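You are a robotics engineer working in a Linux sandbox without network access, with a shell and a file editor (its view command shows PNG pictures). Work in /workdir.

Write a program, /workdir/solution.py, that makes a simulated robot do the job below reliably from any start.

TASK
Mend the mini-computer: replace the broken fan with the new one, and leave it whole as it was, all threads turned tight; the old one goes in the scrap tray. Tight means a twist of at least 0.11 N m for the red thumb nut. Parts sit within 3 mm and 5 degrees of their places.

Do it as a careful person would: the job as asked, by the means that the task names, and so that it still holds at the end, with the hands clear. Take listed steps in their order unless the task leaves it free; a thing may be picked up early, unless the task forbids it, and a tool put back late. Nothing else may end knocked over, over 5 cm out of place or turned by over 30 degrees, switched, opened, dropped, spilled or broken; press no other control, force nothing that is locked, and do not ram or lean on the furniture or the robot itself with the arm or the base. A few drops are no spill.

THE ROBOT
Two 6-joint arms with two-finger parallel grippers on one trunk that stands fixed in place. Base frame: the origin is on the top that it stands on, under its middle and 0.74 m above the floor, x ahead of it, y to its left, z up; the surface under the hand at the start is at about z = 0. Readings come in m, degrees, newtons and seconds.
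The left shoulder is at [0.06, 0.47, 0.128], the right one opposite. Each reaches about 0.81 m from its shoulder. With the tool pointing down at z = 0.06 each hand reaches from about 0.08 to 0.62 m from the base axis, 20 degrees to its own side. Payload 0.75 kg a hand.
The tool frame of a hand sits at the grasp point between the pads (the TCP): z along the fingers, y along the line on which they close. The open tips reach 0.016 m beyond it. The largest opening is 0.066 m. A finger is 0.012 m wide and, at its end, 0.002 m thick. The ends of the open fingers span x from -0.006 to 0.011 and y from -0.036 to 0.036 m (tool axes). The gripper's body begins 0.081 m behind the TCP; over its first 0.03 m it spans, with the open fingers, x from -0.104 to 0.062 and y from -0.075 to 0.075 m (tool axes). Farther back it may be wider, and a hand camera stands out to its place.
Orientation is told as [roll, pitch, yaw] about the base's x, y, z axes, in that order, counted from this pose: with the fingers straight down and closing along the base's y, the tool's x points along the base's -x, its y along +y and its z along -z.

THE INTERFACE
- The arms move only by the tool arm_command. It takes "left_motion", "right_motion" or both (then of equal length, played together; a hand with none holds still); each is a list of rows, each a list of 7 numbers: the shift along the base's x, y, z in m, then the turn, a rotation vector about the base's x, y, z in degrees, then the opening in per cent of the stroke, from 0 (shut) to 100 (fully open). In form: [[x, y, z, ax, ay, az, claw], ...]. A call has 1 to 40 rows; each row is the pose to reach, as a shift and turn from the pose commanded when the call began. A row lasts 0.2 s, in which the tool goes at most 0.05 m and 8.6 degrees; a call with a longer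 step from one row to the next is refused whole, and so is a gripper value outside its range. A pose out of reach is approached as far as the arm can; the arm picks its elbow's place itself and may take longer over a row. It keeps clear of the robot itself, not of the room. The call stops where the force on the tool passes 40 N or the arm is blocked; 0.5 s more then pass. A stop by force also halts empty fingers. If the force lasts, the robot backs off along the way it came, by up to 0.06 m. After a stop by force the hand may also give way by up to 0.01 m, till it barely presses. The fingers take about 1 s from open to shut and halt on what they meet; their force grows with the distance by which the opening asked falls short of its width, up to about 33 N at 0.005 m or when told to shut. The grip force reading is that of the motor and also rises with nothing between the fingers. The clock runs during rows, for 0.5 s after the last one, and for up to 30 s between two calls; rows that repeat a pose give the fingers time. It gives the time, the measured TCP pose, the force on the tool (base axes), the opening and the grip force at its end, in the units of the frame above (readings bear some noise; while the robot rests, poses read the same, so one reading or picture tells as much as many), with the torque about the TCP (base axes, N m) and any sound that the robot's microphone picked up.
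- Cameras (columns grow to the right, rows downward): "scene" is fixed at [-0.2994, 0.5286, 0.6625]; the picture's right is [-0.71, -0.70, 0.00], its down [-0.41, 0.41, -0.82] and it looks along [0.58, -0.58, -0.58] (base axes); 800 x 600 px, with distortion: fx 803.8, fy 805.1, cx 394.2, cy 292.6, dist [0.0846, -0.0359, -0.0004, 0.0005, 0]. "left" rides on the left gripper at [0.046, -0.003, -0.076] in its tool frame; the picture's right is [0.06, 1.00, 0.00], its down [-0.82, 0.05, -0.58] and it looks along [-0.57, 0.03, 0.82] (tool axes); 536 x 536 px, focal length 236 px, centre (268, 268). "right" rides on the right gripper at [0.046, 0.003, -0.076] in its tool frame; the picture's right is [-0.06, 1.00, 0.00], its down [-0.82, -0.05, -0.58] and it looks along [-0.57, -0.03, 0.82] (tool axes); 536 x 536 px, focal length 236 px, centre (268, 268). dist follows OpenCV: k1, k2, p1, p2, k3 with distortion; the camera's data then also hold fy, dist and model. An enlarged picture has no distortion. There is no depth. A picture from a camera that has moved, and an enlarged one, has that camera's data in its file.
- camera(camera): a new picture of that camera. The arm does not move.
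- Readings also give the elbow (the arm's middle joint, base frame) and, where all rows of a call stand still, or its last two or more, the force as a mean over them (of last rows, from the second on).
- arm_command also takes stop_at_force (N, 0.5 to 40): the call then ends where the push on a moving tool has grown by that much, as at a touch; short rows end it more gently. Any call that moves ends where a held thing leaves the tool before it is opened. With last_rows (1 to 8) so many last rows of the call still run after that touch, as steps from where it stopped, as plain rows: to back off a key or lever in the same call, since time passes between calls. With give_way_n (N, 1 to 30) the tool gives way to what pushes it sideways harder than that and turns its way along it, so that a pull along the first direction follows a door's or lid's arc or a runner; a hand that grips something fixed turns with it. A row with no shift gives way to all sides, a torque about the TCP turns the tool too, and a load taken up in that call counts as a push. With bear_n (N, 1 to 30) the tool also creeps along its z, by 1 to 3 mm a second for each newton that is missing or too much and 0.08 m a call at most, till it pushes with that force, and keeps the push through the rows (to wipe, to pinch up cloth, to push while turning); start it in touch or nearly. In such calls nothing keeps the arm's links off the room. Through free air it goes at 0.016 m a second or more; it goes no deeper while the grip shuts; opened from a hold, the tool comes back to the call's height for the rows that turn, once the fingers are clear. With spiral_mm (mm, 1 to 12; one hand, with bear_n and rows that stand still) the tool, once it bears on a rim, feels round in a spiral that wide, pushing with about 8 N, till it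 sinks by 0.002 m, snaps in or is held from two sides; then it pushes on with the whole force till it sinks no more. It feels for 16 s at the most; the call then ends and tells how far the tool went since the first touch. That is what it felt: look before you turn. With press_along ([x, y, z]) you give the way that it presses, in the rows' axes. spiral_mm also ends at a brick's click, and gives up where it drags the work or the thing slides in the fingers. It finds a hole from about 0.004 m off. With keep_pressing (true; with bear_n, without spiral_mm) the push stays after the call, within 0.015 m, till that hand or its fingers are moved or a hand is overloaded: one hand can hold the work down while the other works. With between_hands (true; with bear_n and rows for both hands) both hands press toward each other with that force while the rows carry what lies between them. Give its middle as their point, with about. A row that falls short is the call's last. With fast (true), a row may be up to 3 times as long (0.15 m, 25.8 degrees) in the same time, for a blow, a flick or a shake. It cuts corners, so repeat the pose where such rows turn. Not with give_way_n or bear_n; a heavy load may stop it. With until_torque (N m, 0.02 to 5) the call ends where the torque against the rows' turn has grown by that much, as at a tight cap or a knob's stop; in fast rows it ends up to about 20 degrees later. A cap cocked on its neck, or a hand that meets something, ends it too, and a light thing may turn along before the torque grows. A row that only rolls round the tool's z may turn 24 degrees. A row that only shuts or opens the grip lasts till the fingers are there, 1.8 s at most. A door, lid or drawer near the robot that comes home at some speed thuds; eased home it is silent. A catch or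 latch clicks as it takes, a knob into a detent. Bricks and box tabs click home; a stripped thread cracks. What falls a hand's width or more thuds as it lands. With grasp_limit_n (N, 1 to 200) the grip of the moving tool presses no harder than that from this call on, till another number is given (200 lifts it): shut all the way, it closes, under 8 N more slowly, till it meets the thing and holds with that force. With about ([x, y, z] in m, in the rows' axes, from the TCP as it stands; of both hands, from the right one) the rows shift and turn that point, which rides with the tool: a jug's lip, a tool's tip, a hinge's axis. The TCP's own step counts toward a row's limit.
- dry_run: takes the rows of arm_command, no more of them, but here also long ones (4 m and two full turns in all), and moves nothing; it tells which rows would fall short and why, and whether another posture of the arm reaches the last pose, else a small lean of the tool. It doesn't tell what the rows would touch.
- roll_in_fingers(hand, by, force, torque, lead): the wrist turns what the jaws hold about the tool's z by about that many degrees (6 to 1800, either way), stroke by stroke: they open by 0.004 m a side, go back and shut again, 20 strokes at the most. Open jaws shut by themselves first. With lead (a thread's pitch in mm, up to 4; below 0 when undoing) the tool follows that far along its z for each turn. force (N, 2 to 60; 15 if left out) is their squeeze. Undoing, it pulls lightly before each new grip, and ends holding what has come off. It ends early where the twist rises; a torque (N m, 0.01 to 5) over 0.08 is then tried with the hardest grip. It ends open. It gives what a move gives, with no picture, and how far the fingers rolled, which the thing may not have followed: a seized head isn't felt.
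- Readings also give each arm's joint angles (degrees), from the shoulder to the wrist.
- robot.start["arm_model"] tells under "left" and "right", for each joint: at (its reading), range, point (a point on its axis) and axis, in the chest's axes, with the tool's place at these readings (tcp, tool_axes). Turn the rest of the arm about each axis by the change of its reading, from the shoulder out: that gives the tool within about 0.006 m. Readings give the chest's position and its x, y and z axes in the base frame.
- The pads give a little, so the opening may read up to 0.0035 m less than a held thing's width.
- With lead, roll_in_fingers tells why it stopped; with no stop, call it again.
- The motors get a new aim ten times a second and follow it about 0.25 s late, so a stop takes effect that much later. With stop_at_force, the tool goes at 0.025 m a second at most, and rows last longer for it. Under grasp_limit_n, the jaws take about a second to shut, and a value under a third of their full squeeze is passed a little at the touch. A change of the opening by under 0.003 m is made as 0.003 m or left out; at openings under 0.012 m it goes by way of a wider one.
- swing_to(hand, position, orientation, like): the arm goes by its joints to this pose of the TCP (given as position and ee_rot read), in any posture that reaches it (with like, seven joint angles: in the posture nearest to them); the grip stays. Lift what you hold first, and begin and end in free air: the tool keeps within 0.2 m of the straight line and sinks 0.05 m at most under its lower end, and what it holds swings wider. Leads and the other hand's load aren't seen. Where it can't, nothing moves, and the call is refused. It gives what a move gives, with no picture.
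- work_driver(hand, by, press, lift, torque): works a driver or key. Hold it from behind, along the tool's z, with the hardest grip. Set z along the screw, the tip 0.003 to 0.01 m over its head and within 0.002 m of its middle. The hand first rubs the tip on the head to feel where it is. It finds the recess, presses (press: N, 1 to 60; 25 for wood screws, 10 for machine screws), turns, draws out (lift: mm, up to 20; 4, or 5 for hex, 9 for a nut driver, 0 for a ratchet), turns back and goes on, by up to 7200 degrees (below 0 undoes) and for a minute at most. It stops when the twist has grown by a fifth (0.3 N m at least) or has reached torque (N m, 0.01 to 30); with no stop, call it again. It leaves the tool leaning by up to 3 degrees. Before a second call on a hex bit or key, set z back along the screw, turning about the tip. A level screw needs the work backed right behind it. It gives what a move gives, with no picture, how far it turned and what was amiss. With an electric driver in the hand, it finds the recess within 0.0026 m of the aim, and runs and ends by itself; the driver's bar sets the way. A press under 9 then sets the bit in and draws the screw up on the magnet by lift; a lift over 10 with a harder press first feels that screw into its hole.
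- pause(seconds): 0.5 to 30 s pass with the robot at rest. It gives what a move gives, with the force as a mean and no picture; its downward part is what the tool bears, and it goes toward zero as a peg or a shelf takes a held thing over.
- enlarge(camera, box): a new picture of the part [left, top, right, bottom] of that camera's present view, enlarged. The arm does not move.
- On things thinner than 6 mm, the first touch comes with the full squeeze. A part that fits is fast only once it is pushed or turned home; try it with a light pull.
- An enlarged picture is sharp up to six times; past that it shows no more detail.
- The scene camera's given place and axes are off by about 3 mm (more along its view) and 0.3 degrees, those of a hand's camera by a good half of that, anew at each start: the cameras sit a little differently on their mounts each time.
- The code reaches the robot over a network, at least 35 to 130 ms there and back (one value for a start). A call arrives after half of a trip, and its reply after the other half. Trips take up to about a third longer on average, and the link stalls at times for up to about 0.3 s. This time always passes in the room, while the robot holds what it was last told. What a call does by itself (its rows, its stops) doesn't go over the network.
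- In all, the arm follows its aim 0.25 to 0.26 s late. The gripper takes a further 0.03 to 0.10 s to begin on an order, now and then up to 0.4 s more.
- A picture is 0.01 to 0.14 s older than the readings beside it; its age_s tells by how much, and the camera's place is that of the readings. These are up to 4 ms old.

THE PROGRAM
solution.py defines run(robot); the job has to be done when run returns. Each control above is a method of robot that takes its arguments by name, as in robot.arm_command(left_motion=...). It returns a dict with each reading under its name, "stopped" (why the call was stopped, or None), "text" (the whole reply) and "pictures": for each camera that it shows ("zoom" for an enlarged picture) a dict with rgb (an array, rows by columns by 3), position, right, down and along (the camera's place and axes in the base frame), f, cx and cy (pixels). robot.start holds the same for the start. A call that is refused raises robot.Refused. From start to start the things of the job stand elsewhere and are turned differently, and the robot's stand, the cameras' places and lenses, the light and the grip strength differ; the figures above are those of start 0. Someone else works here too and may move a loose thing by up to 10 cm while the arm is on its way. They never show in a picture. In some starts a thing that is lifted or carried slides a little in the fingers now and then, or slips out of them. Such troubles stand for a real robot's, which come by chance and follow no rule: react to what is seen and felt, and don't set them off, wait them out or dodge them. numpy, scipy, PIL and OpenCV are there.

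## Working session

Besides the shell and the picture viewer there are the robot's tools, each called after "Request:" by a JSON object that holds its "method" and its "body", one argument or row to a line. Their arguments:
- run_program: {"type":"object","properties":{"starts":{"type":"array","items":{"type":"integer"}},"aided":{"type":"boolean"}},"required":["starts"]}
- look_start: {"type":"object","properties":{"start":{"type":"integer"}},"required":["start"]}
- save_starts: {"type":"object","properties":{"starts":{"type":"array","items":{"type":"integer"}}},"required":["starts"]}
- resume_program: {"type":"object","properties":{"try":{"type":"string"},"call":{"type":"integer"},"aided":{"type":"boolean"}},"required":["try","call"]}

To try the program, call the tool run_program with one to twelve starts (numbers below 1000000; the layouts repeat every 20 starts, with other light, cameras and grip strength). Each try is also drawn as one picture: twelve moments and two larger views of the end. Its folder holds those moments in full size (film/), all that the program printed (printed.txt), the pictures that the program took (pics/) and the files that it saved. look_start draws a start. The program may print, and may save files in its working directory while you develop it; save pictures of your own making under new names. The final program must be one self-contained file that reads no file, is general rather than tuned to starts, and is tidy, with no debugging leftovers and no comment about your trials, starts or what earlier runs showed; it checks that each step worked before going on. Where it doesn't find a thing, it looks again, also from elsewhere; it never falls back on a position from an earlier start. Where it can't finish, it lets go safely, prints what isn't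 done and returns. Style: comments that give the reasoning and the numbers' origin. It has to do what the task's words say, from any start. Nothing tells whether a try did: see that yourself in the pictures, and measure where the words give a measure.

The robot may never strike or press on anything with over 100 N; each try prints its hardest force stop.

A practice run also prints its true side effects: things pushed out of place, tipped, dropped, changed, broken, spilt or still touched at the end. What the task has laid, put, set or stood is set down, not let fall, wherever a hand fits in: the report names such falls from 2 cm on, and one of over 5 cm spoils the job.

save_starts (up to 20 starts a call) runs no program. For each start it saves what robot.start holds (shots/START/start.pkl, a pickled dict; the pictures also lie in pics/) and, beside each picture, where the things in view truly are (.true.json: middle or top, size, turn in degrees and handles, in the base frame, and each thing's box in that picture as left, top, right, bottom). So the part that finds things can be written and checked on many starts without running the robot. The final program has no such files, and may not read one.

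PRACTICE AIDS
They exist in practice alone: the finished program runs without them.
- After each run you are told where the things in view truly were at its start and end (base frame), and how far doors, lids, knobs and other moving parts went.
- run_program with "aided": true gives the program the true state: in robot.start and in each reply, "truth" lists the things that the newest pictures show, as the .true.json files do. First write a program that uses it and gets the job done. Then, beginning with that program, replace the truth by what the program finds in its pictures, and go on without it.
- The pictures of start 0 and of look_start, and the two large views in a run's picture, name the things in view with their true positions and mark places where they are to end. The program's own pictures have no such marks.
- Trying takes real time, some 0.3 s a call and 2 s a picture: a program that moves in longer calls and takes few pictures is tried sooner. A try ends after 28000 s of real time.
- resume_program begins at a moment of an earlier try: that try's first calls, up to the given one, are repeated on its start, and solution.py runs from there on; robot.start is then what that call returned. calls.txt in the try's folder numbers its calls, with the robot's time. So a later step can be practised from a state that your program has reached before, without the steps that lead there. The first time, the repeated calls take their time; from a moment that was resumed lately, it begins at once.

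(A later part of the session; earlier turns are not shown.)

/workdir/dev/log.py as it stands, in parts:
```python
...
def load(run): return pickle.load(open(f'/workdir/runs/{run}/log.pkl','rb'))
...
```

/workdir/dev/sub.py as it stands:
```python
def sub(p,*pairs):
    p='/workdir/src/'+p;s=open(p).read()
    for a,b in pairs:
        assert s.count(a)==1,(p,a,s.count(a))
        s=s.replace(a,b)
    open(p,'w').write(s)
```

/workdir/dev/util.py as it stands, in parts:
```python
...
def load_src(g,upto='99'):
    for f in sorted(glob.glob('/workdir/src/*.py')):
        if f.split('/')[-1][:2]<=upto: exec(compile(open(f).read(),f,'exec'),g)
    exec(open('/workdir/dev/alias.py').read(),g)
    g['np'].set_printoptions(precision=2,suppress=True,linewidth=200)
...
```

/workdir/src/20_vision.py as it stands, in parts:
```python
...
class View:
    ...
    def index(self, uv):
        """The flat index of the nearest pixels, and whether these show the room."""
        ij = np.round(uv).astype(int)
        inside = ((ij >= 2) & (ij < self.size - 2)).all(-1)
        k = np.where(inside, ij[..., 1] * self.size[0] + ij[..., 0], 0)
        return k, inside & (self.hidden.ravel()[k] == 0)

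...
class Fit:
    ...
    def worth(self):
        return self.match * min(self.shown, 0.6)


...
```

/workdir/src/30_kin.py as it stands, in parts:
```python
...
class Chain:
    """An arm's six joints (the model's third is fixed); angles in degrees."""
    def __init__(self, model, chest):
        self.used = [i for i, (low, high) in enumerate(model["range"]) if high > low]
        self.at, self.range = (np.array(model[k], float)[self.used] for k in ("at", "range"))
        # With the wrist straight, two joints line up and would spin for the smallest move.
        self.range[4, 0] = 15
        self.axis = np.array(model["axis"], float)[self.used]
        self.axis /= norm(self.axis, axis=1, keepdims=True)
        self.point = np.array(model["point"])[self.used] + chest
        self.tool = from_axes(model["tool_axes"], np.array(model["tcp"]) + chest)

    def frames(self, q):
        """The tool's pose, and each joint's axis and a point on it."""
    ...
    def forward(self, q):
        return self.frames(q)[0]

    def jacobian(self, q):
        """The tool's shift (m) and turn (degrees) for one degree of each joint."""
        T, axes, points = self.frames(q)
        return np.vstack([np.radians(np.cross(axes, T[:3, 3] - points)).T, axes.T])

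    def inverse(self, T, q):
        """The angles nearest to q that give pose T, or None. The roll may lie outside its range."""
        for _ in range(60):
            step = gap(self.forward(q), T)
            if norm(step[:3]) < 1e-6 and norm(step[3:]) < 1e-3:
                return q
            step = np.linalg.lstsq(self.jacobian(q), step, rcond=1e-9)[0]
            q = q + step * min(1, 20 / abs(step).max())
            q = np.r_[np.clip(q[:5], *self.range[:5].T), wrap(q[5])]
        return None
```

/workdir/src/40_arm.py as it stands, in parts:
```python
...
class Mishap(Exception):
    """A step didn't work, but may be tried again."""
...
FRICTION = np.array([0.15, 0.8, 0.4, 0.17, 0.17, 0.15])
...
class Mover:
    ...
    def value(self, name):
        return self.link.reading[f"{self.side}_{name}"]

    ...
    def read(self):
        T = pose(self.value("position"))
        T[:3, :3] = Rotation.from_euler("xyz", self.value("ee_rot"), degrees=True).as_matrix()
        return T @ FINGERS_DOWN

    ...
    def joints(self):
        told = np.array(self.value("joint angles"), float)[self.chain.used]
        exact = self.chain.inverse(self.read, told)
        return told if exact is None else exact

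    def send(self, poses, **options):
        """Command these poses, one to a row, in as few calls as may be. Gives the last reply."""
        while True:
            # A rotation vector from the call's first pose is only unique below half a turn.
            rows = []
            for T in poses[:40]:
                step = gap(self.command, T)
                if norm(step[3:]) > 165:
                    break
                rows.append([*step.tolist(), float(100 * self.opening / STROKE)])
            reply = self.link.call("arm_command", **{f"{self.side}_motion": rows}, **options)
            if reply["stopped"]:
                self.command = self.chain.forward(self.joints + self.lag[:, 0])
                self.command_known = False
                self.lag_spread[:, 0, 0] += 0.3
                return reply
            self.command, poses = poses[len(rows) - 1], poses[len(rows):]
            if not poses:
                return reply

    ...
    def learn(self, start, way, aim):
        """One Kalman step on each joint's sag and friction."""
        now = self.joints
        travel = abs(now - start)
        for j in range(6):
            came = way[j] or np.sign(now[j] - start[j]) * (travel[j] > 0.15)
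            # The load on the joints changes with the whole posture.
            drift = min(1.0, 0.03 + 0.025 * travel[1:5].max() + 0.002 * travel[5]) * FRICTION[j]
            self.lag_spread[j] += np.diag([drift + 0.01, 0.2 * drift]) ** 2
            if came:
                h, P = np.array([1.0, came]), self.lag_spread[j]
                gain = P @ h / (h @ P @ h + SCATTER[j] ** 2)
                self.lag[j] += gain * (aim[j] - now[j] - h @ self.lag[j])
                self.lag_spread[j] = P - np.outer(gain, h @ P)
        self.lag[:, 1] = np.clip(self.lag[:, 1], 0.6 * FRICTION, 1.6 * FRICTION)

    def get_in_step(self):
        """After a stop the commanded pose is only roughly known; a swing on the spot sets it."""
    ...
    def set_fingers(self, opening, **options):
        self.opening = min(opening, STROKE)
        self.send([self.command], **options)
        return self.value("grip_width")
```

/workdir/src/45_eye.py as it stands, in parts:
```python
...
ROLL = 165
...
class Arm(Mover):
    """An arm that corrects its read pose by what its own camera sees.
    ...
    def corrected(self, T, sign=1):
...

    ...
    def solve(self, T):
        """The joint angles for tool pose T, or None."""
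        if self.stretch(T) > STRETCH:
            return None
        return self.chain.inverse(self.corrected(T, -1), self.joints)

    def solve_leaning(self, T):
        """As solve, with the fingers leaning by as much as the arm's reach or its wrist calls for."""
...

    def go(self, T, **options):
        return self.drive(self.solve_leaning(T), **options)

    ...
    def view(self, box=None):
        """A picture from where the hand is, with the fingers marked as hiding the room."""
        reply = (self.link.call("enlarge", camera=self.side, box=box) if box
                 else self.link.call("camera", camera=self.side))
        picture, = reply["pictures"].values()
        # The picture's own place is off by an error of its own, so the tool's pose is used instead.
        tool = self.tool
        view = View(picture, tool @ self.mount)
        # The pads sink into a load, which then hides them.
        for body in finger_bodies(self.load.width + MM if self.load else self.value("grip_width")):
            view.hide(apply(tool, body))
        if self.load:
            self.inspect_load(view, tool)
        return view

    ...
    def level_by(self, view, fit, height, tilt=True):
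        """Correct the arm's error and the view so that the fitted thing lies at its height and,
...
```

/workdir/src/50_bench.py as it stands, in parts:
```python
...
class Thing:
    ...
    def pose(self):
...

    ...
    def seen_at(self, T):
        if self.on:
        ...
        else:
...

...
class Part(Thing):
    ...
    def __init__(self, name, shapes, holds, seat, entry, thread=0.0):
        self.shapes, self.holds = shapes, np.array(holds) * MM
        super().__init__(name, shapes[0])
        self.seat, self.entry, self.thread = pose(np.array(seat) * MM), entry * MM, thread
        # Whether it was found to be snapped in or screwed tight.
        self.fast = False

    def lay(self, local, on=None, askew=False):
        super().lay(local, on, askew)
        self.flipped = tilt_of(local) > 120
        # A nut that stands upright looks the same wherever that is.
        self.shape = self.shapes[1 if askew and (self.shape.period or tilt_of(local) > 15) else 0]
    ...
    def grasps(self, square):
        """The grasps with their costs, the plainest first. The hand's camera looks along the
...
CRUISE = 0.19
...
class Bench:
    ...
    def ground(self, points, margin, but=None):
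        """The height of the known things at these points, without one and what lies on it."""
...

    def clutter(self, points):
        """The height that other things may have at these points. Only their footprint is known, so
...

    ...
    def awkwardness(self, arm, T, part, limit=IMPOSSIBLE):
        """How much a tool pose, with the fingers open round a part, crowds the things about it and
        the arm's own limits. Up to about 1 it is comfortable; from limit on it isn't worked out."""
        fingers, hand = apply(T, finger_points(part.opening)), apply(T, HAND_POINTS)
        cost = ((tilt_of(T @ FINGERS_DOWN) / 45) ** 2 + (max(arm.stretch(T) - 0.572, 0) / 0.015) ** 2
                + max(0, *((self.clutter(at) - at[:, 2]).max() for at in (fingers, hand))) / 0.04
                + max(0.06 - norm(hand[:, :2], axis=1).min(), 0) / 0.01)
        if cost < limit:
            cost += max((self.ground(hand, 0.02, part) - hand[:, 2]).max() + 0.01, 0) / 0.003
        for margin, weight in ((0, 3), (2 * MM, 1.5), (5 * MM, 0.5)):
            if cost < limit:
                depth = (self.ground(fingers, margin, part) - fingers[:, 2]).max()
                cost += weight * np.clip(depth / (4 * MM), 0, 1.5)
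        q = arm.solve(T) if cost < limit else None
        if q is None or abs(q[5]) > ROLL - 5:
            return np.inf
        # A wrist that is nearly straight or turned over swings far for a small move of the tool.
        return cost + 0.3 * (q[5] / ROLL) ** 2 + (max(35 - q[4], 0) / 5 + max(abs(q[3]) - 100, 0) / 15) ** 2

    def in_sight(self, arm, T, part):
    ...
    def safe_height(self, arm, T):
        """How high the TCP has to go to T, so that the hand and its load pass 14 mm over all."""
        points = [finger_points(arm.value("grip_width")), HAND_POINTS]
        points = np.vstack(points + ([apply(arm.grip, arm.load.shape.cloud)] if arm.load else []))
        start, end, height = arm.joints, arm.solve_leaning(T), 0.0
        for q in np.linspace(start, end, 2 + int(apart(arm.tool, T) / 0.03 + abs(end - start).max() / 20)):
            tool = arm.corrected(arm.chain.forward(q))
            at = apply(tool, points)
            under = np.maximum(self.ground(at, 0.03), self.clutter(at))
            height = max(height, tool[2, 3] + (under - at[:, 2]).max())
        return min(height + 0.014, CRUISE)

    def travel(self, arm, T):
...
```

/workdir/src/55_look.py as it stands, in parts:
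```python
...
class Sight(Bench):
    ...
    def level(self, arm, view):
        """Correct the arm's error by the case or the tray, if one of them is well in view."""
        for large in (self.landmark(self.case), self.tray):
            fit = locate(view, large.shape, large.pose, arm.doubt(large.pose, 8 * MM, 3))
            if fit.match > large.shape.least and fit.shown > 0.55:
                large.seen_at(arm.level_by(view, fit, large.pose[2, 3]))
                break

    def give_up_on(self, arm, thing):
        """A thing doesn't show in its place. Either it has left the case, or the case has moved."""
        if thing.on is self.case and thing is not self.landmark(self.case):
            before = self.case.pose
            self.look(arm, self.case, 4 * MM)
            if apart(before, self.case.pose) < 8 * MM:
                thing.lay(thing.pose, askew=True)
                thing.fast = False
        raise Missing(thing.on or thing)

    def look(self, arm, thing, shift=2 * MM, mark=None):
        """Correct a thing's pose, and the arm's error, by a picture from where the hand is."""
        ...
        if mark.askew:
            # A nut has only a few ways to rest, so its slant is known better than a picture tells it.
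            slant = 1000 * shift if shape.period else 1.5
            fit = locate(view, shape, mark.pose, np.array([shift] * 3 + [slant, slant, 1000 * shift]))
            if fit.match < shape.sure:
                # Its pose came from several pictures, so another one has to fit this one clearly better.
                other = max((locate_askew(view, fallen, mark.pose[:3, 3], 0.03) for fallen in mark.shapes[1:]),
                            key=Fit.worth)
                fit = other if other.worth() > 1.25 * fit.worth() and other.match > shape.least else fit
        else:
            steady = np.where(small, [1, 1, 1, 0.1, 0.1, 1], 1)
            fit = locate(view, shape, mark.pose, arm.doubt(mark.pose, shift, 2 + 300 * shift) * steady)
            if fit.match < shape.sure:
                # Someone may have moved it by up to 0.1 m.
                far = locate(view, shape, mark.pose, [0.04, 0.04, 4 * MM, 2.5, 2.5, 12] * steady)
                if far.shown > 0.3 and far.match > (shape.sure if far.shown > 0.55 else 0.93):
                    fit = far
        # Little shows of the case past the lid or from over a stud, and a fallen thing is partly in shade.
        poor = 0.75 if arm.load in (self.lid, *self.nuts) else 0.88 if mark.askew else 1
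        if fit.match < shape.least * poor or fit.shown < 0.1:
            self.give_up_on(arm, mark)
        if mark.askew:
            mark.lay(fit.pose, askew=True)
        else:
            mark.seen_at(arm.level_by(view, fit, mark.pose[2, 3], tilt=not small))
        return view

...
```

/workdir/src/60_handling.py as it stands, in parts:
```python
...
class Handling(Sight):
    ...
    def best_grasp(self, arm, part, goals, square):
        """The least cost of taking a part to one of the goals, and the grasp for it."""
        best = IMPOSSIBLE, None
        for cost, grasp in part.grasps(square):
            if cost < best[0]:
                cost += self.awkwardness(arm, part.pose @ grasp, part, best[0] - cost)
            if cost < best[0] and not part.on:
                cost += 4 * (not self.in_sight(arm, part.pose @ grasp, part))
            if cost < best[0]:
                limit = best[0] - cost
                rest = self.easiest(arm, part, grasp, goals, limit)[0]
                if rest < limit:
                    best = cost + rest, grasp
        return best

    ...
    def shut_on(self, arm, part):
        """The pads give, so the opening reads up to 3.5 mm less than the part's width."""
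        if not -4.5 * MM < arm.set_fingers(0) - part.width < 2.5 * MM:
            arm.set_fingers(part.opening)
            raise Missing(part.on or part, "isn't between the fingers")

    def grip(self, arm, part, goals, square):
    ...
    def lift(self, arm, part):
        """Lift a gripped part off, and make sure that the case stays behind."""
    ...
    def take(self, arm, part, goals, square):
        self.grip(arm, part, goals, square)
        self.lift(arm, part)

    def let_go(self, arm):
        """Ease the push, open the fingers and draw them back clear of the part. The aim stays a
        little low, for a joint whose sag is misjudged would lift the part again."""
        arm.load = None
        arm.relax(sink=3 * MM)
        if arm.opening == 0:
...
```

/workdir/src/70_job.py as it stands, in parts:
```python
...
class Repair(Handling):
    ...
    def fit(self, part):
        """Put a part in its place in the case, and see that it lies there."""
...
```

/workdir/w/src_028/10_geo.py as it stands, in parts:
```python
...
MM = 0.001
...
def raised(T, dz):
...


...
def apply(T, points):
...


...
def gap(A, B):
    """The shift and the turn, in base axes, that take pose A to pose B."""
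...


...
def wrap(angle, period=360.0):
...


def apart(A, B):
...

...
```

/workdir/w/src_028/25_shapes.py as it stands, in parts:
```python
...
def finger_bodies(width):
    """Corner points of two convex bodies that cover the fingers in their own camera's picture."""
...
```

View /workdir/w/o.png

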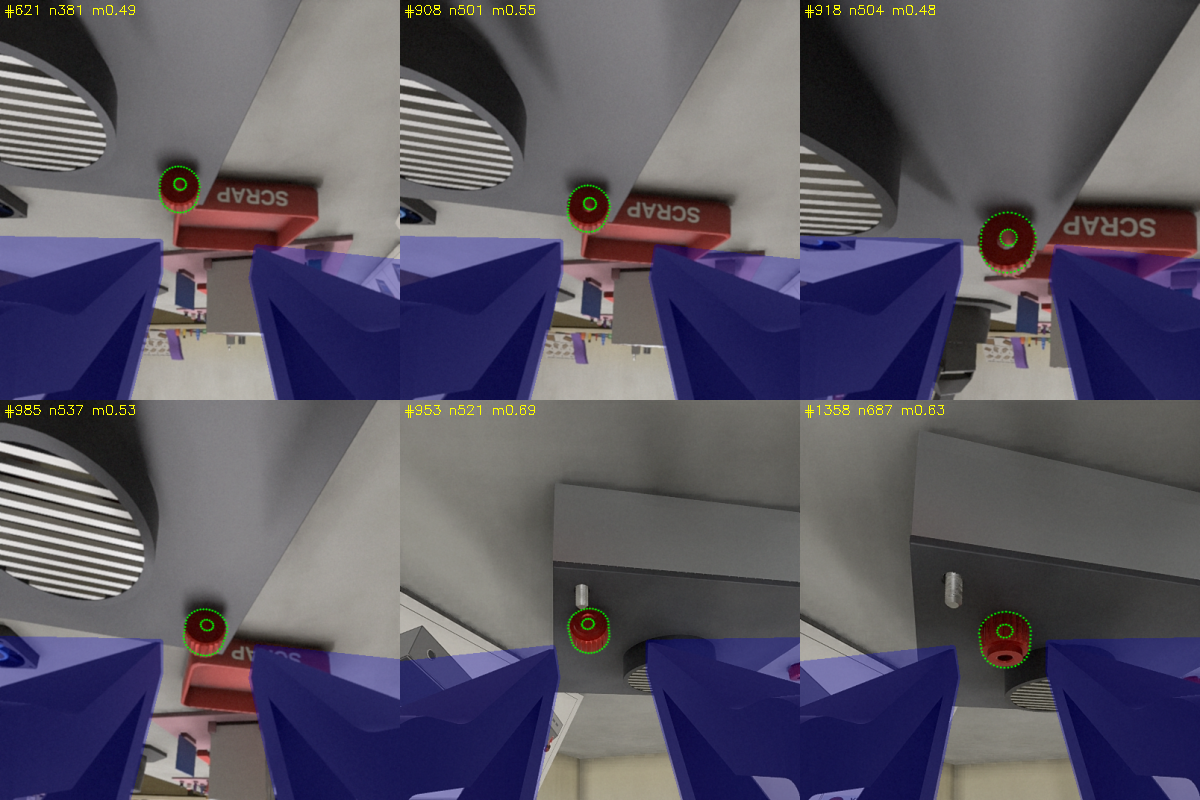

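```bash
cd /workdir; export OMP_NUM_THREADS=1 OPENBLAS_NUM_THREADS=1; python3 dev/log.py 029_start307 688 712 | cut -c1-190;  python3 dev/log.py 029_start307 750 765 | cut -c1-190; grep -n "least\|sure" src/25_shapes.py; grep -n "between the fingers" runs/02[5-9]*/printed.txt | cut -c1-160
```

```text
   688 fit#1251 _s/survey/hunt/ASKEW FALLEN_DUCT (429.2 183.3 29.9 y-146.7 t32.4) d [18.3, 9.8, -0.1, 162.5, 25.9, -45.9] m0.71 s1.00
   688 NOTE _s/survey/hunt/<genexpr> support FALLEN_DUCT_SHAPE tilt 4 [0.73 0.67 0.67 0.64 0.57]
   688 NOTE _s/survey/hunt/<genexpr> support FALLEN_DUCT_SHAPE tilt 30 [1.17 1.02 1.   0.95 0.92]
   688 NOTE _s/survey/hunt/<genexpr> support FALLEN_DUCT_SHAPE tilt 148 [1.   0.85 0.74 0.73 0.69]
   688 NOTE note NOTED air duct c[428. 182.  35.] tilt 30 on None askew True | true [([426, 181, 33], -70.0, 29)] n688
689 t1226 survey/go_home/travel/drive3 l 2 (413.0 174.0 189.2 y-130.1 t2.5) F [1, 0, -3] Tz -0.01 w65.5   
690 t1232 survey/go_home/travel/drive3 l 30 (296.6 422.7 253.1 y-0.2 t0.7) F [4, -1, 2] Tz 0.04 w65.5   
   693 NOTE fit/fetch/make_ready/put_aside choose air duct sq0 -> 0.75 left (0.2 s)
694 t1235 take/grip/approach/set_fingers l 1 (295.9 422.5 252.4 y-0.0 t0.6) F [3, 0, 2] Tz 0.01 w59.5   
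695 t1238 grip/approach/travel/drive3 l 10 (444.0 191.5 184.0 y18.6 t15.4) F [-7, 4, -4] Tz 0.00 w59.5   
696 t1239 grip/approach/travel/drive3 l 3 (446.2 193.8 98.4 y18.9 t13.5) F [0, 1, 1] Tz 0.01 w59.5   
   697 fit#1272 grip/approach/look/level CASE (389.8 157.7 -1.6 y-82.6 t0.5) d [-3.9, 1.4, -1.6, 0.1, 0.5, -0.5] m0.92 s0.55
   697 fit#1273 grip/approach/look/level TRAY (282.1 -102.3 0.0 y31.2 t0.0) d [0.0, 0.0, 0.0, 0.0, 0.0, 0.0] m0.00 s0.00
   698 fit#1275 take/grip/approach/look FALLEN_DUCT (422.2 181.8 26.2 y-72.7 t31.4) d [-2.0, 1.5, -1.1, -1.0, 1.2, -0.7] m0.73 s1.00
699 t1241 take/grip/approach/drive3 l 2 (437.9 190.3 68.1 y18.3 t14.9) F [1, -2, 2] Tz -0.04 w59.5   
   700 fit#1279 grip/approach/look/level CASE (389.5 157.3 -1.1 y-82.8 t0.5) d [-4.3, 1.0, -1.1, 0.1, 0.5, -0.7] m0.92 s0.40
   700 fit#1280 grip/approach/look/level TRAY (282.1 -102.3 0.0 y31.2 t0.0) d [0.0, 0.0, 0.0, 0.0, 0.0, 0.0] m0.00 s0.00
   701 fit#1282 take/grip/approach/look FALLEN_DUCT (422.1 182.0 25.5 y-72.9 t30.9) d [-0.1, 0.2, -0.7, 0.2, -0.5, -0.2] m0.68 s1.00
   701 fit#1283 roach/look/<genexpr>/ASKEW FALLEN_DUCT (430.3 184.7 26.9 y-149.5 t41.4) d [8.1, 2.9, 0.7, 158.0, 18.7, -58.0] m0.55 s1.00
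702 t1252 take/grip/settle/drive3 l 1 (435.5 189.2 60.1 y17.9 t14.3) F [6, -4, -1] Tz -0.01 w59.5   
703 t1253 take/grip/lower/drive3 l 1 (434.8 188.6 56.7 y18.0 t14.4) F [6, -2, 1] Tz -0.01 w59.5   
704 t1254 take/grip/lower/drive3 l 1 (434.3 188.5 53.2 y18.1 t14.2) F [2, 0, 2] Tz -0.02 w59.5   
705 t1254 take/grip/lower/drive3 l 1 (432.8 187.9 50.1 y18.1 t14.4) F [1, 0, 2] Tz -0.07 w59.5   
706 t1255 take/grip/lower/drive3 l 1 (432.4 187.6 47.2 y18.2 t14.4) F [2, -1, 2] Tz -0.05 w59.5   
707 t1256 take/grip/lower/drive3 l 1 (432.4 187.0 44.2 y18.2 t14.4) F [2, 0, 2] Tz -0.02 w59.5   
708 t1257 take/grip/relax/drive3 l 1 (432.6 186.8 44.3 y18.2 t14.4) F [-4, 2, -2] Tz 0.03 w59.5   
709 t1258 take/grip/shut_on/set_fingers l 1 (432.3 186.1 44.4 y18.2 t14.5) F [-1, 0, -1] Tz -0.04 w53.8   
710 t1259 take/grip/shut_on/set_fingers l 1 (432.4 186.0 44.6 y18.2 t14.5) F [-2, 1, -1] Tz 0.05 w59.8   
   710 MISHAP _run/fit/fetch/make_ready/put_aside/take/grip/shut_on/__init__ ("the air duct isn't between the fingers",)
711 t1260 empty_hand/let_go/relax/drive3 l 1 (432.6 186.0 44.7 y18.2 t14.4) F [-4, 2, 0] Tz -0.04 w59.8   
712 t1261 recover/empty_hand/let_go/drive3 l 3 (441.1 190.9 72.0 y18.6 t14.6) F [1, 0, -4] Tz 0.04 w59.8   
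   750 fit#1387 grip/approach/look/level CASE (390.0 157.3 -2.0 y-82.6 t0.3) d [-4.4, 2.4, -2.0, -0.2, -0.2, -0.4] m0.81 s0.76
   751 fit#1389 take/grip/approach/look FALLEN_DUCT (420.2 180.4 27.6 y-71.2 t31.3) d [-6.0, 1.6, -0.6, -0.9, 0.9, 0.7] m0.66 s1.00
   751 fit#1390 roach/look/<genexpr>/ASKEW FALLEN_DUCT (406.7 165.5 25.9 y-137.9 t35.7) d [-19.4, -13.4, -2.3, 113.3, -113.4, -48.2] m0.56 s1.00
752 t1495 take/grip/approach/drive3 l 2 (438.5 189.7 60.6 y-160.5 t30.1) F [9, -4, 0] Tz -0.06 w59.8   
   753 fit#1394 grip/approach/look/level CASE (389.1 157.1 0.0 y-83.0 t0.2) d [-0.6, -0.5, 0.0, -0.2, -0.0, -0.4] m0.82 s0.62
   754 fit#1396 take/grip/approach/look FALLEN_DUCT (420.7 180.6 26.2 y-72.0 t31.3) d [0.6, 0.2, -1.4, 0.0, -0.1, -0.8] m0.53 s1.00
   754 fit#1397 roach/look/<genexpr>/ASKEW FALLEN_DUCT (419.8 180.2 32.3 y-144.1 t90.0) d [-0.4, -0.2, 4.7, 112.0, 6.8, -106.7] m0.55 s1.00
755 t1501 take/grip/settle/drive3 l 1 (440.1 189.1 64.5 y-161.7 t29.8) F [0, -1, -4] Tz 0.07 w59.8   
756 t1502 take/grip/settle/drive3 l 1 (436.8 189.1 56.6 y-161.5 t29.9) F [4, -2, 0] Tz -0.03 w59.8   
757 t1503 take/grip/lower/drive3 l 1 (434.3 187.5 54.3 y-161.4 t29.9) F [8, -5, 0] Tz -0.06 w59.8   
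758 t1504 take/grip/lower/drive3 l 1 (433.0 187.4 49.8 y-161.3 t29.9) F [6, -3, 0] Tz -0.08 w59.8   
759 t1504 take/grip/lower/drive3 l 1 (432.2 187.3 48.6 y-161.2 t29.9) F [7, -2, 1] Tz -0.07 w59.8   
760 t1505 take/grip/lower/drive3 l 1 (430.2 185.7 47.0 y-161.5 t30.0) F [1, -1, 1] Tz -0.01 w59.8   
761 t1506 take/grip/lower/drive3 l 1 (428.6 185.4 43.9 y-161.6 t30.0) F [6, -3, 1] Tz -0.07 w59.8   
762 t1507 take/grip/relax/drive3 l 1 (427.6 186.2 44.4 y-161.6 t30.1) F [0, 0, -1] Tz -0.05 w59.8   
763 t1508 take/grip/shut_on/set_fingers l 1 (428.6 185.6 44.6 y-161.7 t30.2) F [3, -2, 0] Tz -0.04 w53.8   
764 t1509 take/grip/shut_on/set_fingers l 1 (428.8 186.2 44.4 y-161.8 t30.0) F [0, 0, -1] Tz 0.03 w59.8   
   764 MISHAP _run/fit/fetch/make_ready/put_aside/take/grip/shut_on/__init__ ("the air duct isn't between the fingers",)
765 t1510 empty_hand/let_go/relax/drive3 l 1 (428.9 186.2 44.6 y-161.8 t30.0) F [-1, 0, -1] Tz 0.00 w59.8   
50:    give a box round it, and blocks, as (x, y, half length, half width, top), a closer model. sure
51:    is the match from which a fit needs no second thought; under least it is taken for chance.
55:    def __init__(self, outline, detail, period, half, height, sure,
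60:        self.period, self.sure, self.least, self.red, self.blue = period, sure, 0.85 * sure, red, blue
runs/028_start211/printed.txt:3:While fitting the new fan: the new fan isn't between the fingers.
runs/029_start302/printed.txt:10:While fitting the air duct: the air duct isn't between the fingers. n589
runs/029_start306/printed.txt:4:While taking off the air duct: the air duct isn't between the fingers. n404
runs/029_start307/printed.txt:13:While fitting the air duct: the air duct isn't between the fingers. n710
runs/029_start307/printed.txt:15:While fitting the air duct: the air duct isn't between the fingers. n764
runs/029_start307/printed.txt:17:While fitting the air duct: the air duct isn't between the fingers. n814
```

```bash
cd /workdir; cat src/25_shapes.py | sed -n 40,188p; cat dev/sub.py
```

```text
    [(x, y, z) for x in (-104, -65, -20, 20, 62) for y in (-70, -25, 25, 70) for z in (-81, -111)]
    + [(70, y, -70) for y in (-25, 25)]
    + [(x, y, z) for x in (-45, 45) for y in (-45, 45) for z in (-160, -220)]) * MM


class Shape:
    """What a thing looks like. Its origin is the middle of its underside.

    outline is searched for, detail only helps the last fit, and core is what is round of it.
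    period (degrees) is the turn after which it looks the same, 0 if it is round. half and height
    give a box round it, and blocks, as (x, y, half length, half width, top), a closer model. sure
    is the match from which a fit needs no second thought; under least it is taken for chance.
    A striped patch is searched for by its outline, with the gaps closed, or the fit would lock on
    to the wrong stripe. rests are the ways it can lie, if there are only a few."""

    def __init__(self, outline, detail, period, half, height, sure,
                 core=None, rests=None, blocks=None, striped=None, red=False, blue=None):
        self.outline = outline + striped if striped else outline
        self.edges = outline + detail if detail else outline
        self.core, self.rests = core or striped or outline, rests
        self.period, self.sure, self.least, self.red, self.blue = period, sure, 0.85 * sure, red, blue
        self.stripes = 4.5 * MM if striped else 0
        self.blocks = np.array(blocks or [(0, 0, *np.broadcast_to(half, 2), height)]) * MM
        self.top = self.blocks[:, 4].max()
        corners = np.array([[1, 1], [1, -1], [-1, -1], [-1, 1]]) * half
        if not period:
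            corners = circle(half, 0, ANY, n=12).point[:, :2] / MM
        self.radius = norm(corners[0]) * MM
        self.body = np.array([[*c, z] for c in corners for z in (0, height)]) * MM
        self.cloud = np.mgrid[-1:1:4j, -1:1:4j, 0:1:2j].reshape(3, -1).T * self.body.max(0)
        self.grain = np.clip(self.radius / 14, 2 * MM, 4 * MM)


def walls(x, y, top):
    """The blocks of four walls, 3 mm thick, with these outer half sizes."""
    return [block for side in (-1, 1) for block in
            ((side * (x - 1.5), 0, 1.5, y, top), (0, side * (y - 1.5), x, 1.5, top))]


def grille():
    """The lid's eleven bright bars, 1.8 mm wide and 4.5 mm apart, in a ring of 25 mm radius."""
    point, out = [], []
    for x in np.arange(-5, 6) * 4.5:
        half = np.sqrt(25 ** 2 - x ** 2)
        for side in (-1, 1):
            point += [(x + side * 0.9, y * half, 16.8) for y in (-0.6, 0.6)]
            point += [(x, side * half, 17)]
            out += [(side, 0, 0)] * 2 + [(x / 25, side * half / 25, 0)]
    return Edges(np.array(point) * MM, out, -LIGHTER)


def screw_holes(z, tone, n):
    first, *others = (circle(1.5, z, tone, at=(x, y), n=n) for x in (-20.25, 20.25) for y in (-20.25, 20.25))
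    return sum(others, first)


def struts():
    """The cross under a fan, 2.1 mm wide."""
    ways = [spun(yaw) for yaw in (0, 90, 180, 270)]
    point = [apply(way, (x, side * 1.05, 0)) for way in ways for x in (4, 7.5, 14, 20) for side in (-1, 1)]
    return Edges(np.array(point) * MM, [way[:3, 1] for way in ways for _ in range(8)], ANY)


def on_side(step):
    return [spun(way) @ pose(turn=(90, 0, 0)) for way in range(0, 360, step)]


def fan_shapes(label_tone, blue):
    """A fan as it lies level, at any slant and on its edge; and as it looks from afar, where its
    holes don't show. It is known by its hub and its screw holes, whatever it lies on."""
    label, hub = circle(8.05, 11.6, label_tone, n=32), circle(10.1, 1, -LIGHTER, n=24)
    near = Shape(rectangle(25, 12, ANY, corner=5, n=8) + label + screw_holes(12, LIGHTER, 8),
                 circle(23.3, 12, ANY, n=32), 90, 25, 12, 0.64, blue=blue)
    far = Shape(rectangle(25, 12, LIGHTER, drop=12, corner=5, n=16) + label,
                circle(23.3, 12, ANY, n=24), 90, 25, 12, 0.6, blue=blue)
    top, under = (screw_holes(z, ANY, 4) + circle(23.3, z, ANY, n=24) + rectangle(25, z, ANY, corner=5, n=4)
                  + rectangle(25, z, ANY, drop=2 * z - 12, corner=4, n=8) for z in (12, 0))
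    fallen = Shape(Aspects([label + top, hub + under + struts()]), None, 90, 25, 12, 0.72,
                   core=Aspects([label if blue else label + circle(10.1, 11.6, -LIGHTER, n=24), hub]), blue=blue)
    on_edge = Shape(Aspects([rectangle(25, z, LIGHTER, drop=2 * z - 12, corner=4, n=10) for z in (12, 0)]),
                    Aspects([label, hub[::2] + struts()[::2]]), 90, 25, 12, 0.7, rests=on_side(10))
    return [near, fallen, on_edge], far


def silhouette(rings, angle):
    """The outline of a red, convex body through these rings (radius, z), as seen from its x side
    at this angle to its axis, and a test of which points it covers."""
    frame = pose(turn=(0, angle, 0))[:3, :3]
    points = np.vstack([circle(*ring, ANY).point for ring in rings]) @ frame
    hull = points[cv2.convexHull(np.float32(points[:, :2] / MM), returnPoints=False).ravel()]
    loop = np.vstack([hull, hull[:1]])
    way = np.r_[0, np.cumsum(norm(np.diff(loop[:, :2], axis=0), axis=1))]
    point = np.array([np.interp(np.linspace(0, way[-1], 46, endpoint=False), way, c) for c in loop.T]).T
    along = (np.roll(point, -1, 0) - np.roll(point, 1, 0)) * [1, 1, 0] / MM

    def covers(others):
        return (((others @ frame)[:, None] - point) * np.cross(along, UP)).sum(-1).max(1) < 0

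    return Edges(point @ frame.T, np.cross(along, UP) @ frame.T, -WARMER, along=along @ frame.T), covers


def fallen_nut_shapes():
    """A nut that stands upright, upside down, and that lies on its side. Its knurled, chamfered body
    sits on a collar. Seen along the axis, its wall mirrors the ground and isn't red."""
    outlines, holes = [], []
    for angle in range(5, 180, 10):
        body, in_body = silhouette([(8, 3), (9.3, 4.3), (9.3, 12.7), (8, 14)], angle)
        collar, in_collar = silhouette([(6.2, 0), (6.2, 4)], angle)
        outline = body[~in_collar(body.point)] + collar[~in_body(collar.point)]
        if abs(angle - 90) > 70:
            outline = circle(9.15, 13.1 if angle < 90 else 4, -WARMER, n=44)
        outlines.append(outline)
        holes.append(circle(2.75, 14 * (angle < 90), LIGHTER - WARMER / 3,
                            n=int(24 * np.cos(np.radians(angle)) ** 2)))
    return [Shape(Aspects(outlines, True), Aspects(holes, True), 0, 9, 14, 0.7, rests=rests, red=True)
            for rests in ([np.eye(4)], [UPSIDE_DOWN], on_side(20))]


STUDS = [(58, 58), (-58, -58)]
# A nut rises by this much, in turns of 0.8 mm, before it is off its thread.
THREAD, PITCH = 5 * MM, 0.8 * MM
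STUD_SHAPE = Shape(circle(2.5, 7.2, -LIGHTER, drop=7.2, n=24), None, 0, 2.5, 8, 0.5)
NUT_SHAPE = Shape(circle(8.75, 13.1, -REDDER, n=44) + circle(2.78, 14, WARMER, n=24), circle(8.2, 14, ANY, n=16),
                  0, 9, 14, 0.6)
FALLEN_NUT_SHAPES = fallen_nut_shapes()
CASE_SHAPE = Shape(
    rectangle(67, 42, LIGHTER - BLUER / 4),
    sum((circle(5.9, 42, -LIGHTER, at=stud, n=16) for stud in STUDS), rectangle(70, 42, ANY, n=16)),
    180, 70, 53, 0.65,
    blocks=[(0, 0, 70, 70, 11), (0, 0, 28, 28, 27.5), *walls(70, 70, 42),
            *[(*stud, half, half, top) for stud in STUDS for half, top in ((6, 42), (2.5, 53))]])
LID_EDGES = rectangle(70, 3, LIGHTER - BLUER / 2, drop=3)
LID_SHAPE = Shape(LID_EDGES, grille(), 180, 70, 3, 0.8, striped=circle(24.5, 17, -LIGHTER, n=64),
                  blocks=[(0, 0, 70, 70, 3), (0, 0, 25, 25, 17)])
DUCT_FOOT, DUCT_BORE = rectangle(27.5, 5.5, ANY, drop=5.5, n=16), circle(20.9, 16.8, LIGHTER, n=32)
DUCT_RING, DUCT_MOUTH = circle(23.6, 16.8, -LIGHTER, n=24), circle(20.9, 4.2, LIGHTER, n=40)
DUCT_SHAPE = Shape(DUCT_FOOT + DUCT_BORE, DUCT_RING, 90, 27.5, 17, 0.62)
FALLEN_DUCT_SHAPE = Shape(
    Aspects([DUCT_SHAPE.edges, rectangle(27.5, 0, ANY, drop=-5.5, n=16) + DUCT_MOUTH]), None,
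    90, 27.5, 17, 0.7, core=Aspects([DUCT_BORE, DUCT_MOUTH]))
# From afar only the nuts tell which of the lid's diagonals is which.
SHUT_SHAPE = Shape(sum((circle(8.6, 16.2, -REDDER, drop=13.2, at=stud, n=24) for stud in STUDS),
                       LID_EDGES), None, 180, 70, 3, 0.75)
NEW_FAN_SHAPES, FAR_NEW_FAN_SHAPE = fan_shapes(LIGHTER + BLUER / 2, True)
OLD_FAN_SHAPES, FAR_OLD_FAN_SHAPE = fan_shapes(-LIGHTER, False)
# What stays within this box is in the tray, though it may lean on a wall.
TRAY_FLOOR, TRAY_SPACE = 4 * MM, np.array([57, 50, 40]) * MM
TRAY_SHAPE = Shape(rectangle((54.5, 47), 26, -REDDER, drop=21.5, corner=12), None,
                   180, (55, 47.5), 26, 0.8, blocks=[(0, 0, 55, 47.5, 4), *walls(55, 47.5, 26)])
def sub(p,*pairs):
    p='/workdir/src/'+p;s=open(p).read()
    for a,b in pairs:
        assert s.count(a)==1,(p,a,s.count(a))
        s=s.replace(a,b)
    open(p,'w').write(s)
```

```bash
cd /workdir; export OMP_NUM_THREADS=1 OPENBLAS_NUM_THREADS=1; cp -r src w/src_029; cat > /tmp/e.py <<'E'
from sub import sub
sub('30_kin.py',('''        # With the wrist straight, two joints line up and would spin for the smallest move.
        self.range[4, 0] = 15
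''','''        # The elbow is straight at 11 degrees, and at 170 it folds the hand against the shoulder.
        # With the wrist straight, two joints line up and would spin for the smallest move.
        self.range[2], self.range[4, 0] = (20, 162), 15
'''))
sub('40_arm.py',('''            if reply["stopped"]:
                self.command = self.chain.forward(self.joints + self.lag[:, 0])
                self.command_known = False
                self.lag_spread[:, 0, 0] += 0.3
                return reply
''','''            fell_short = "out of reach" in reply["text"]
            if reply["stopped"] or fell_short:
                self.command = self.chain.forward(self.joints + self.lag[:, 0])
                self.command_known = False
                self.lag_spread[:, 0, 0] += 0.3
                if not reply["stopped"]:
                    self.get_in_step()
                    raise Mishap(f"the {self.side} arm fell short of a pose")
                return reply
'''),('''        self.lag[:, 1] = np.clip(self.lag[:, 1], 0.6 * FRICTION, 1.6 * FRICTION)
''','''        self.lag = np.c_[np.clip(self.lag[:, 0], -5, 5), np.clip(self.lag[:, 1], 0.6 * FRICTION, 1.6 * FRICTION)]
'''))
sub('45_eye.py',('''    def go(self, T, **options):
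''','''    def path(self, start, end):
        """Tool poses about 30 mm and 20 degrees apart on the even way of the joints from start to end."""
        a, b = self.solve_leaning(start), self.solve_leaning(end)
        return [self.corrected(self.chain.forward(q))
                for q in np.linspace(a, b, 2 + int(apart(start, end) / 0.03 + abs(b - a).max() / 20))]

    def go(self, T, **options):
'''),('''finger_bodies(self.load.width + MM if self.load else self.value("grip_width")):
''','''finger_bodies(max(self.load.width + MM if self.load else 0, self.value("grip_width"))):
'''))
sub('50_bench.py',('''        start, end, height = arm.joints, arm.solve_leaning(T), 0.0
        for q in np.linspace(start, end, 2 + int(apart(arm.tool, T) / 0.03 + abs(end - start).max() / 20)):
            tool = arm.corrected(arm.chain.forward(q))
            at = apply(tool, points)
            under = np.maximum(self.ground(at, 0.03), self.clutter(at))
            height = max(height, tool[2, 3] + (under - at[:, 2]).max())
        return min(height + 0.014, CRUISE)
''','''        height = 0.0
        for tool in arm.path(arm.tool, T):
            at = apply(tool, points)
            under = np.maximum(self.ground(at, 0.03), self.clutter(at))
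            height = min(max(height, tool[2, 3] + (under - at[:, 2]).max() + 0.014), CRUISE)
        # The TCP dips on the way if a leaning hand swings through the upright.
        ends = (raised(end, max(height - end[2, 3], 0)) for end in (arm.tool, T))
        return height + max(0, *(height - tool[2, 3] for tool in arm.path(*ends)))
'''),('''        # A wrist that is nearly straight or turned over swings far for a small move of the tool.
        return cost + 0.3 * (q[5] / ROLL) ** 2 + (max(35 - q[4], 0) / 5 + max(abs(q[3]) - 100, 0) / 15) ** 2
''','''        # A joint near the end of its use leaves no room to draw back, or swings far for a small move.
        strain = max(q[2] - 150, 0) / 4 + max(abs(q[3]) - 100, 0) / 15 + max(35 - q[4], 0) / 5
        return cost + 0.3 * (q[5] / ROLL) ** 2 + strain ** 2
'''),('''        self.fast = False

    def lay(self, local, on=None, askew=False):
        super()''','''        self.fast = False
        # The tool poses in which it couldn't be taken since it fell.
        self.failures = []

    def lay(self, local, on=None, askew=False):
        super()'''))
sub('55_look.py',('''                large.seen_at(arm.level_by(view, fit, large.pose[2, 3]))
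                break
''','''                before = self.case.pose
                large.seen_at(arm.level_by(view, fit, large.pose[2, 3]))
                # What lies askew was measured from the case, and is seen off by as much.
                for thing in self.things:
                    if thing.askew:
                        thing.local = self.case.pose @ inv(before) @ thing.local
                break
'''),('''other.worth() > 1.25 * fit.worth() and other.match > shape.least else fit''','''other.worth() > 1.25 * fit.worth() and other.match > shape.sure else fit'''),
('''        poor = 0.75 if arm.load in (self.lid, *self.nuts) else 0.88 if mark.askew else 1
''','''        poor = 0.75 if mark.askew or arm.load in (self.lid, *self.nuts) else 1
'''))
sub('60_handling.py',('''        for cost, grasp in part.grasps(square):
            if cost < best[0]:
''','''        for cost, grasp in part.grasps(square):
            cost += 3 * sum(norm(gap(T, part.pose @ grasp)[3:]) < 35 for T in part.failures)
            if cost < best[0]:
'''),('''        """The pads give, so the opening reads up to 3.5 mm less than the part's width."""
        if not -4.5 * MM < arm.set_fingers(0) - part.width < 2.5 * MM:
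''','''        """The pads give, so the opening reads up to 3.5 mm less than the part's width. A fallen
        part may be caught at a wider place."""
        widest = part.holds[:, 0].max() if part.askew else part.width
        if not part.width - 4.5 * MM < arm.set_fingers(0) < widest + 2.5 * MM:
'''),('''        self.grip(arm, part, goals, square)
        self.lift(arm, part)
''','''        try:
            self.grip(arm, part, goals, square)
        except Mishap:
            part.failures = part.failures[-3:] + [arm.tool] if part.askew else []
            raise
        part.failures = []
        self.lift(arm, part)
'''))
E
cd dev; PYTHONPATH=. python3 /tmp/e.py; cd ..; cat > w/ik2.py <<'E'
import sys;sys.path.insert(0,'/workdir/dev')
from util import *
load_src(globals())
s=pickle.load(open('/workdir/shots/0/start.pkl','rb'))
class R:
    start=s
    class Refused(Exception): pass
job=Repair(R());arm=job.arms[0];job.strange[:]=-1
Q={'q':arm.joints};home=arm.solve(arm.home)
Arm.joints=property(lambda self:Q['q']);Arm.read=property(lambda self:self.chain.forward(Q['q']))
rng=np.random.default_rng(0);bad=0;bad2=0
for i in range(600):
    Q['q']=np.array([rng.uniform(-90,70),rng.uniform(-60,65),rng.uniform(5,170),rng.uniform(-150,150),rng.uniform(-20,125),rng.uniform(-175,175)])
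    if i%2: Q['q'][3]=0;Q['q'][4]=rng.uniform(70,125);Q['q'][2]=rng.uniform(5,40)
    q=arm.solve(arm.home)
    if q is None or abs(q-home).max()>1: bad+=1;print(Q['q'].round(),q) if bad<12 else 0
    if i%2:
        try: arm.solve_leaning(arm.tool)
        except Mishap: bad2+=1
print(bad,bad2)
E
python3 w/ik2.py; python3 w/ik.py
```

```text
[  12.  -26.   12. -145.   98.  144.] None
[-85. -44.  39.   0. 125. -41.] None
[ -6. -21.  16.   0. 101. -50.] None
[ 45. -52.  13.   0.  84.  22.] None
[ 52. -32.  26. -64.  65.  19.] None
[  18.  -36.   31.    0.   97. -150.] None
[-62. -11.  15.  68.  -7. -37.] None
[  4. -44.  22.   0. 101. 127.] None
[ -78.  -58.  101.  -93.  121. -137.] None
[ 21. -36.  22.   0.  97. 119.] None
[ -10.  -37.   54.   22.    1. -170.] None
122 0
905 bad 0 missed 23
[[  2.54   7.31   0.     0.17   0.  ]
 [  3.04   9.81   0.     0.18   0.01]
 [  5.26  21.08   0.     0.19  27.43]
 [  7.89  31.27  25.66   0.19  93.64]
 [ 11.35  71.56  52.07   0.19 161.97]
 [233.89 331.15  63.88   0.19 173.59]]
```

```bash
cd /workdir; export OMP_NUM_THREADS=1 OPENBLAS_NUM_THREADS=1; grep -n "jacobian" src/*; cat > /tmp/e.py <<'E'
from sub import sub
sub('30_kin.py',('''    def jacobian(self, q):
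        """The tool's shift (m) and turn (degrees) for one degree of each joint."""
        T, axes, points = self.frames(q)
        return np.vstack([np.radians(np.cross(axes, T[:3, 3] - points)).T, axes.T])

''',''),('''        """The angles nearest to q that give pose T, or None. The roll may lie outside its range."""
        for _ in range(60):
            step = gap(self.forward(q), T)
            if norm(step[:3]) < 1e-6 and norm(step[3:]) < 1e-3:
                return q
            step = np.linalg.lstsq(self.jacobian(q), step, rcond=1e-9)[0]
            q = q + step * min(1, 20 / abs(step).max())
''','''        """The angles nearest to q that give pose T, or None. The roll may lie outside its range.
        Newton's steps are taken for the wrist, whose place depends on the first three joints alone."""
        wrist = pose(apply(inv(self.tool), self.point[4]))
        for _ in range(40):
            tool, axes, points = self.frames(q)
            step = gap(tool @ wrist, T @ wrist)
            if norm(step[:3]) < 1e-6 and norm(step[3:]) < 1e-3:
                return q
            jacobian = np.vstack([np.radians(np.cross(axes, points[4] - points)).T, axes.T])
            q = q + np.clip(np.linalg.lstsq(jacobian, step, rcond=1e-9)[0], -20, 20)
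'''))
E
cd dev; PYTHONPATH=. python3 /tmp/e.py; cd ..; time python3 w/ik2.py; time python3 w/ik.py; cat src/10_geo.py | sed -n 1,92p
```

```text
src/30_kin.py:34:    def jacobian(self, q):
src/30_kin.py:45:            step = np.linalg.lstsq(self.jacobian(q), step, rcond=1e-9)[0]
[-85. -44.  39.   0. 125. -41.] None
[ -6. -21.  16.   0. 101. -50.] None
[ 45. -52.  13.   0.  84.  22.] None
[ 52. -32.  26. -64.  65.  19.] None
[  18.  -36.   31.    0.   97. -150.] None
[-62. -11.  15.  68.  -7. -37.] None
[ 70. -16.  33. -32.  89. -21.] None
[  4. -44.  22.   0. 101. 127.] None
[ -32.  -19.   36.    0.   79. -167.] None
[ -78.  -58.  101.  -93.  121. -137.] None
[-18. -11.  17.   0.  75.  79.] None
151 0
stuck 4 [ 20. 202.  20.] [135.   7. 153. -84.  55. -49.] 54.99999999999999
stuck 4 [ 36. 227.  34.] [ 136.    6.  148.  -63.   64. -112.] 55.000000000000014
913 bad 2 missed 21
[[  2.2    7.31   0.     0.18   0.  ]
 [  3.05   8.46   0.     0.18   0.01]
 [  5.25  20.89   0.     0.19  27.38]
 [  8.03  31.76  25.78   0.19  94.49]
 [ 11.6  106.71  51.9    0.19 160.67]
 [ 21.   331.15  63.88   0.19 173.58]]
import copy
from contextlib import suppress
from functools import partial

import cv2
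import numpy as np
from numpy.linalg import inv, norm
from scipy.spatial.transform import Rotation

MM = 0.001
UP = np.array([0.0, 0.0, 1.0])


# ---------------------------------------------------------------- poses (4 x 4; m and degrees)

def pose(position=(0, 0, 0), turn=(0, 0, 0)):
    """The pose with this position and this rotation vector."""
    T = np.eye(4)
    T[:3, :3] = Rotation.from_rotvec(np.array(turn, float), degrees=True).as_matrix()
    T[:3, 3] = position
    return T


def from_axes(axes, position):
    """The pose nearest to three rounded axes."""
    u, _, v = np.linalg.svd(np.array(axes, float).T)
    T = pose(position)
    T[:3, :3] = u @ v
    return T


def flat(x, y, z, yaw):
    return pose((x, y, z), (0, 0, yaw))


def spun(yaw):
    return flat(0, 0, 0, yaw)


def raised(T, dz):
    return pose((0, 0, dz)) @ T


def drawn_back(T, distance):
    """Tool pose T, drawn back along the fingers."""
    return T @ pose((0, 0, -distance))


def apply(T, points):
    return np.asarray(points) @ T[:3, :3].T + T[:3, 3]


def turn_of(R):
    return Rotation.from_matrix(R[:3, :3]).as_rotvec(degrees=True)


def gap(A, B):
    """The shift and the turn, in base axes, that take pose A to pose B."""
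    return np.r_[B[:3, 3] - A[:3, 3], turn_of(B[:3, :3] @ A[:3, :3].T)]


def moved(T, step):
    """The inverse of gap: T after that shift, and that turn about its own origin."""
    out = pose(T[:3, 3] + step[:3], step[3:])
    out[:3, :3] = out[:3, :3] @ T[:3, :3]
    return out


def yaw_of(T):
    return np.degrees(np.arctan2(T[1, 0] - T[0, 1], T[0, 0] + T[1, 1]))


def tilt_of(T):
    return np.degrees(np.arccos(np.clip(T[2, 2], -1, 1)))


def levelled(T, z):
    return flat(T[0, 3], T[1, 3], z, yaw_of(T))


def wrap(angle, period=360.0):
    return (angle + period / 2) % period - period / 2


def apart(A, B):
    return norm(A[:2, 3] - B[:2, 3])


# The tool's axes with the fingers straight down and no yaw.
FINGERS_DOWN = np.diag([-1.0, 1.0, -1.0, 1.0])
UPSIDE_DOWN = pose(turn=(180, 0, 0))

real	0m7.650s
user	0m7.474s
sys	0m0.144s

real	1m9.894s
user	1m9.735s
sys	0m0.088s
```

```bash
cd /workdir; export OMP_NUM_THREADS=1 OPENBLAS_NUM_THREADS=1; python3 - <<'E'
p='/workdir/src/30_kin.py';s=open(p).read()
s=s[:s.index('    def inverse')]+'''    def inverse(self, T):
        """The angles that give pose T with the elbow up, or None. The roll may lie outside its range.
        The first three joints place the wrist, and the other three turn the tool about it."""
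        shoulder, elbow, wrist = self.point[[1, 2, 4]]
        upper, fore, reach = elbow - shoulder, wrist - elbow, apply(T @ inv(self.tool), wrist) - shoulder
        cos = (reach @ reach - upper @ upper - fore @ fore) / (2 * norm(upper) * norm(fore))
        q = self.at.copy()
        q[0] += angle_about(self.axis[0], wrist - shoulder, reach)
        q[2] += np.degrees(np.arccos(np.clip(cos, -1, 1))) - angle_about(self.axis[2], upper, fore)
        _, axes, points = self.frames(q)
        q[1] += angle_about(axes[1], points[4] - shoulder, reach)
        for joint, column in ((3, 2), (4, 2), (5, 0)):
            tool, axes, _ = self.frames(q)
            q[joint] = wrap(q[joint] + angle_about(axes[joint], tool[:3, column], T[:3, column]))
        return q if (np.clip(q, *self.range.T) == q)[:5].all() else None
'''
open(p,'w').write(s)
E
cat > /tmp/e.py <<'E'
from sub import sub
sub('10_geo.py',('''def yaw_of(T):''','''def angle_about(axis, a, b):
    """The angle about an axis from vector a to vector b."""
    return np.degrees(np.arctan2(np.cross(a, b) @ axis, a @ b - (a @ axis) * (b @ axis)))


def yaw_of(T):'''))
sub('40_arm.py',('''        told = np.array(self.value("joint angles"), float)[self.chain.used]
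        exact = self.chain.inverse(self.read, told)
        return told if exact is None else exact
''','''        """The angles as they follow from the read pose, which is told more finely than they are."""
        told, exact = np.array(self.value("joint angles"), float)[self.chain.used], self.chain.inverse(self.read)
        return told if exact is None or abs(exact - told).max() > 3 else exact
'''))
sub('45_eye.py',('''self.chain.inverse(self.corrected(T, -1), self.joints)''','''self.chain.inverse(self.corrected(T, -1))'''))
E
cd dev; PYTHONPATH=. python3 /tmp/e.py; cd ..; time python3 w/ik2.py; time python3 w/ik.py; cat > w/ik3.py <<'E'
import sys;sys.path.insert(0,'/workdir/dev')
from util import *
load_src(globals())
for run in('029_start303','029_start300','029_start307','029_start301'):
  L=pickle.load(open(f'/workdir/runs/{run}/log.pkl','rb'));s=[e for e in L if e['kind']=='init'][0]['start']
  for h in('left','right'):
    c=Chain(s['arm_model'][h],np.array(s['chest position']));rng=np.random.default_rng(0);E=[];D=[]
    for i in range(300):
        q=np.array([rng.uniform(-90,70),rng.uniform(-20,65),rng.uniform(30,150),rng.uniform(-100,100),rng.uniform(30,125),rng.uniform(-175,175)])
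        T=c.forward(q);r=c.inverse(T);E.append(abs(r-q));D.append(abs(gap(c.forward(r),T))*[1e3,1e3,1e3,1,1,1])
    print(run,h,np.max(E,0),np.max(D,0))
E
python3 w/ik3.py
```

```text
0 87
931 bad 0 missed 0
[[  2.14   7.43   0.     0.17   0.03]
 [  3.07   8.11   0.     0.18   0.04]
 [  5.44  21.01   0.     0.19  29.82]
 [  8.    31.07  27.63   0.19 101.32]
 [ 13.39  90.63  51.92   0.19 170.09]
 [ 75.73 331.25  64.77   0.19 174.25]]
029_start303 left [0.12 0.05 0.12 0.11 0.11 0.08] [0.46 0.5  0.41 0.09 0.09 0.09]
029_start303 right [0.18 0.05 0.09 0.13 0.1  0.11] [0.42 0.41 0.38 0.09 0.09 0.09]
029_start300 left [0.03 0.03 0.08 0.12 0.09 0.1 ] [0.37 0.39 0.41 0.09 0.09 0.09]
029_start300 right [0.14 0.06 0.11 0.15 0.1  0.13] [0.38 0.38 0.39 0.09 0.1  0.09]
029_start307 left [0.41 0.05 0.11 0.4  0.18 0.1 ] [0.37 0.39 0.4  0.09 0.09 0.09]
029_start307 right [0.07 0.03 0.05 0.14 0.08 0.13] [0.36 0.37 0.36 0.09 0.09 0.1 ]
029_start301 left [0.08 0.05 0.1  0.12 0.12 0.1 ] [0.42 0.44 0.42 0.09 0.09 0.09]
029_start301 right [0.26 0.01 0.03 0.22 0.09 0.08] [0.41 0.38 0.36 0.08 0.09 0.08]
real	0m4.840s
user	0m4.663s
sys	0m0.128s

real	0m11.215s
user	0m11.149s
sys	0m0.064s
```

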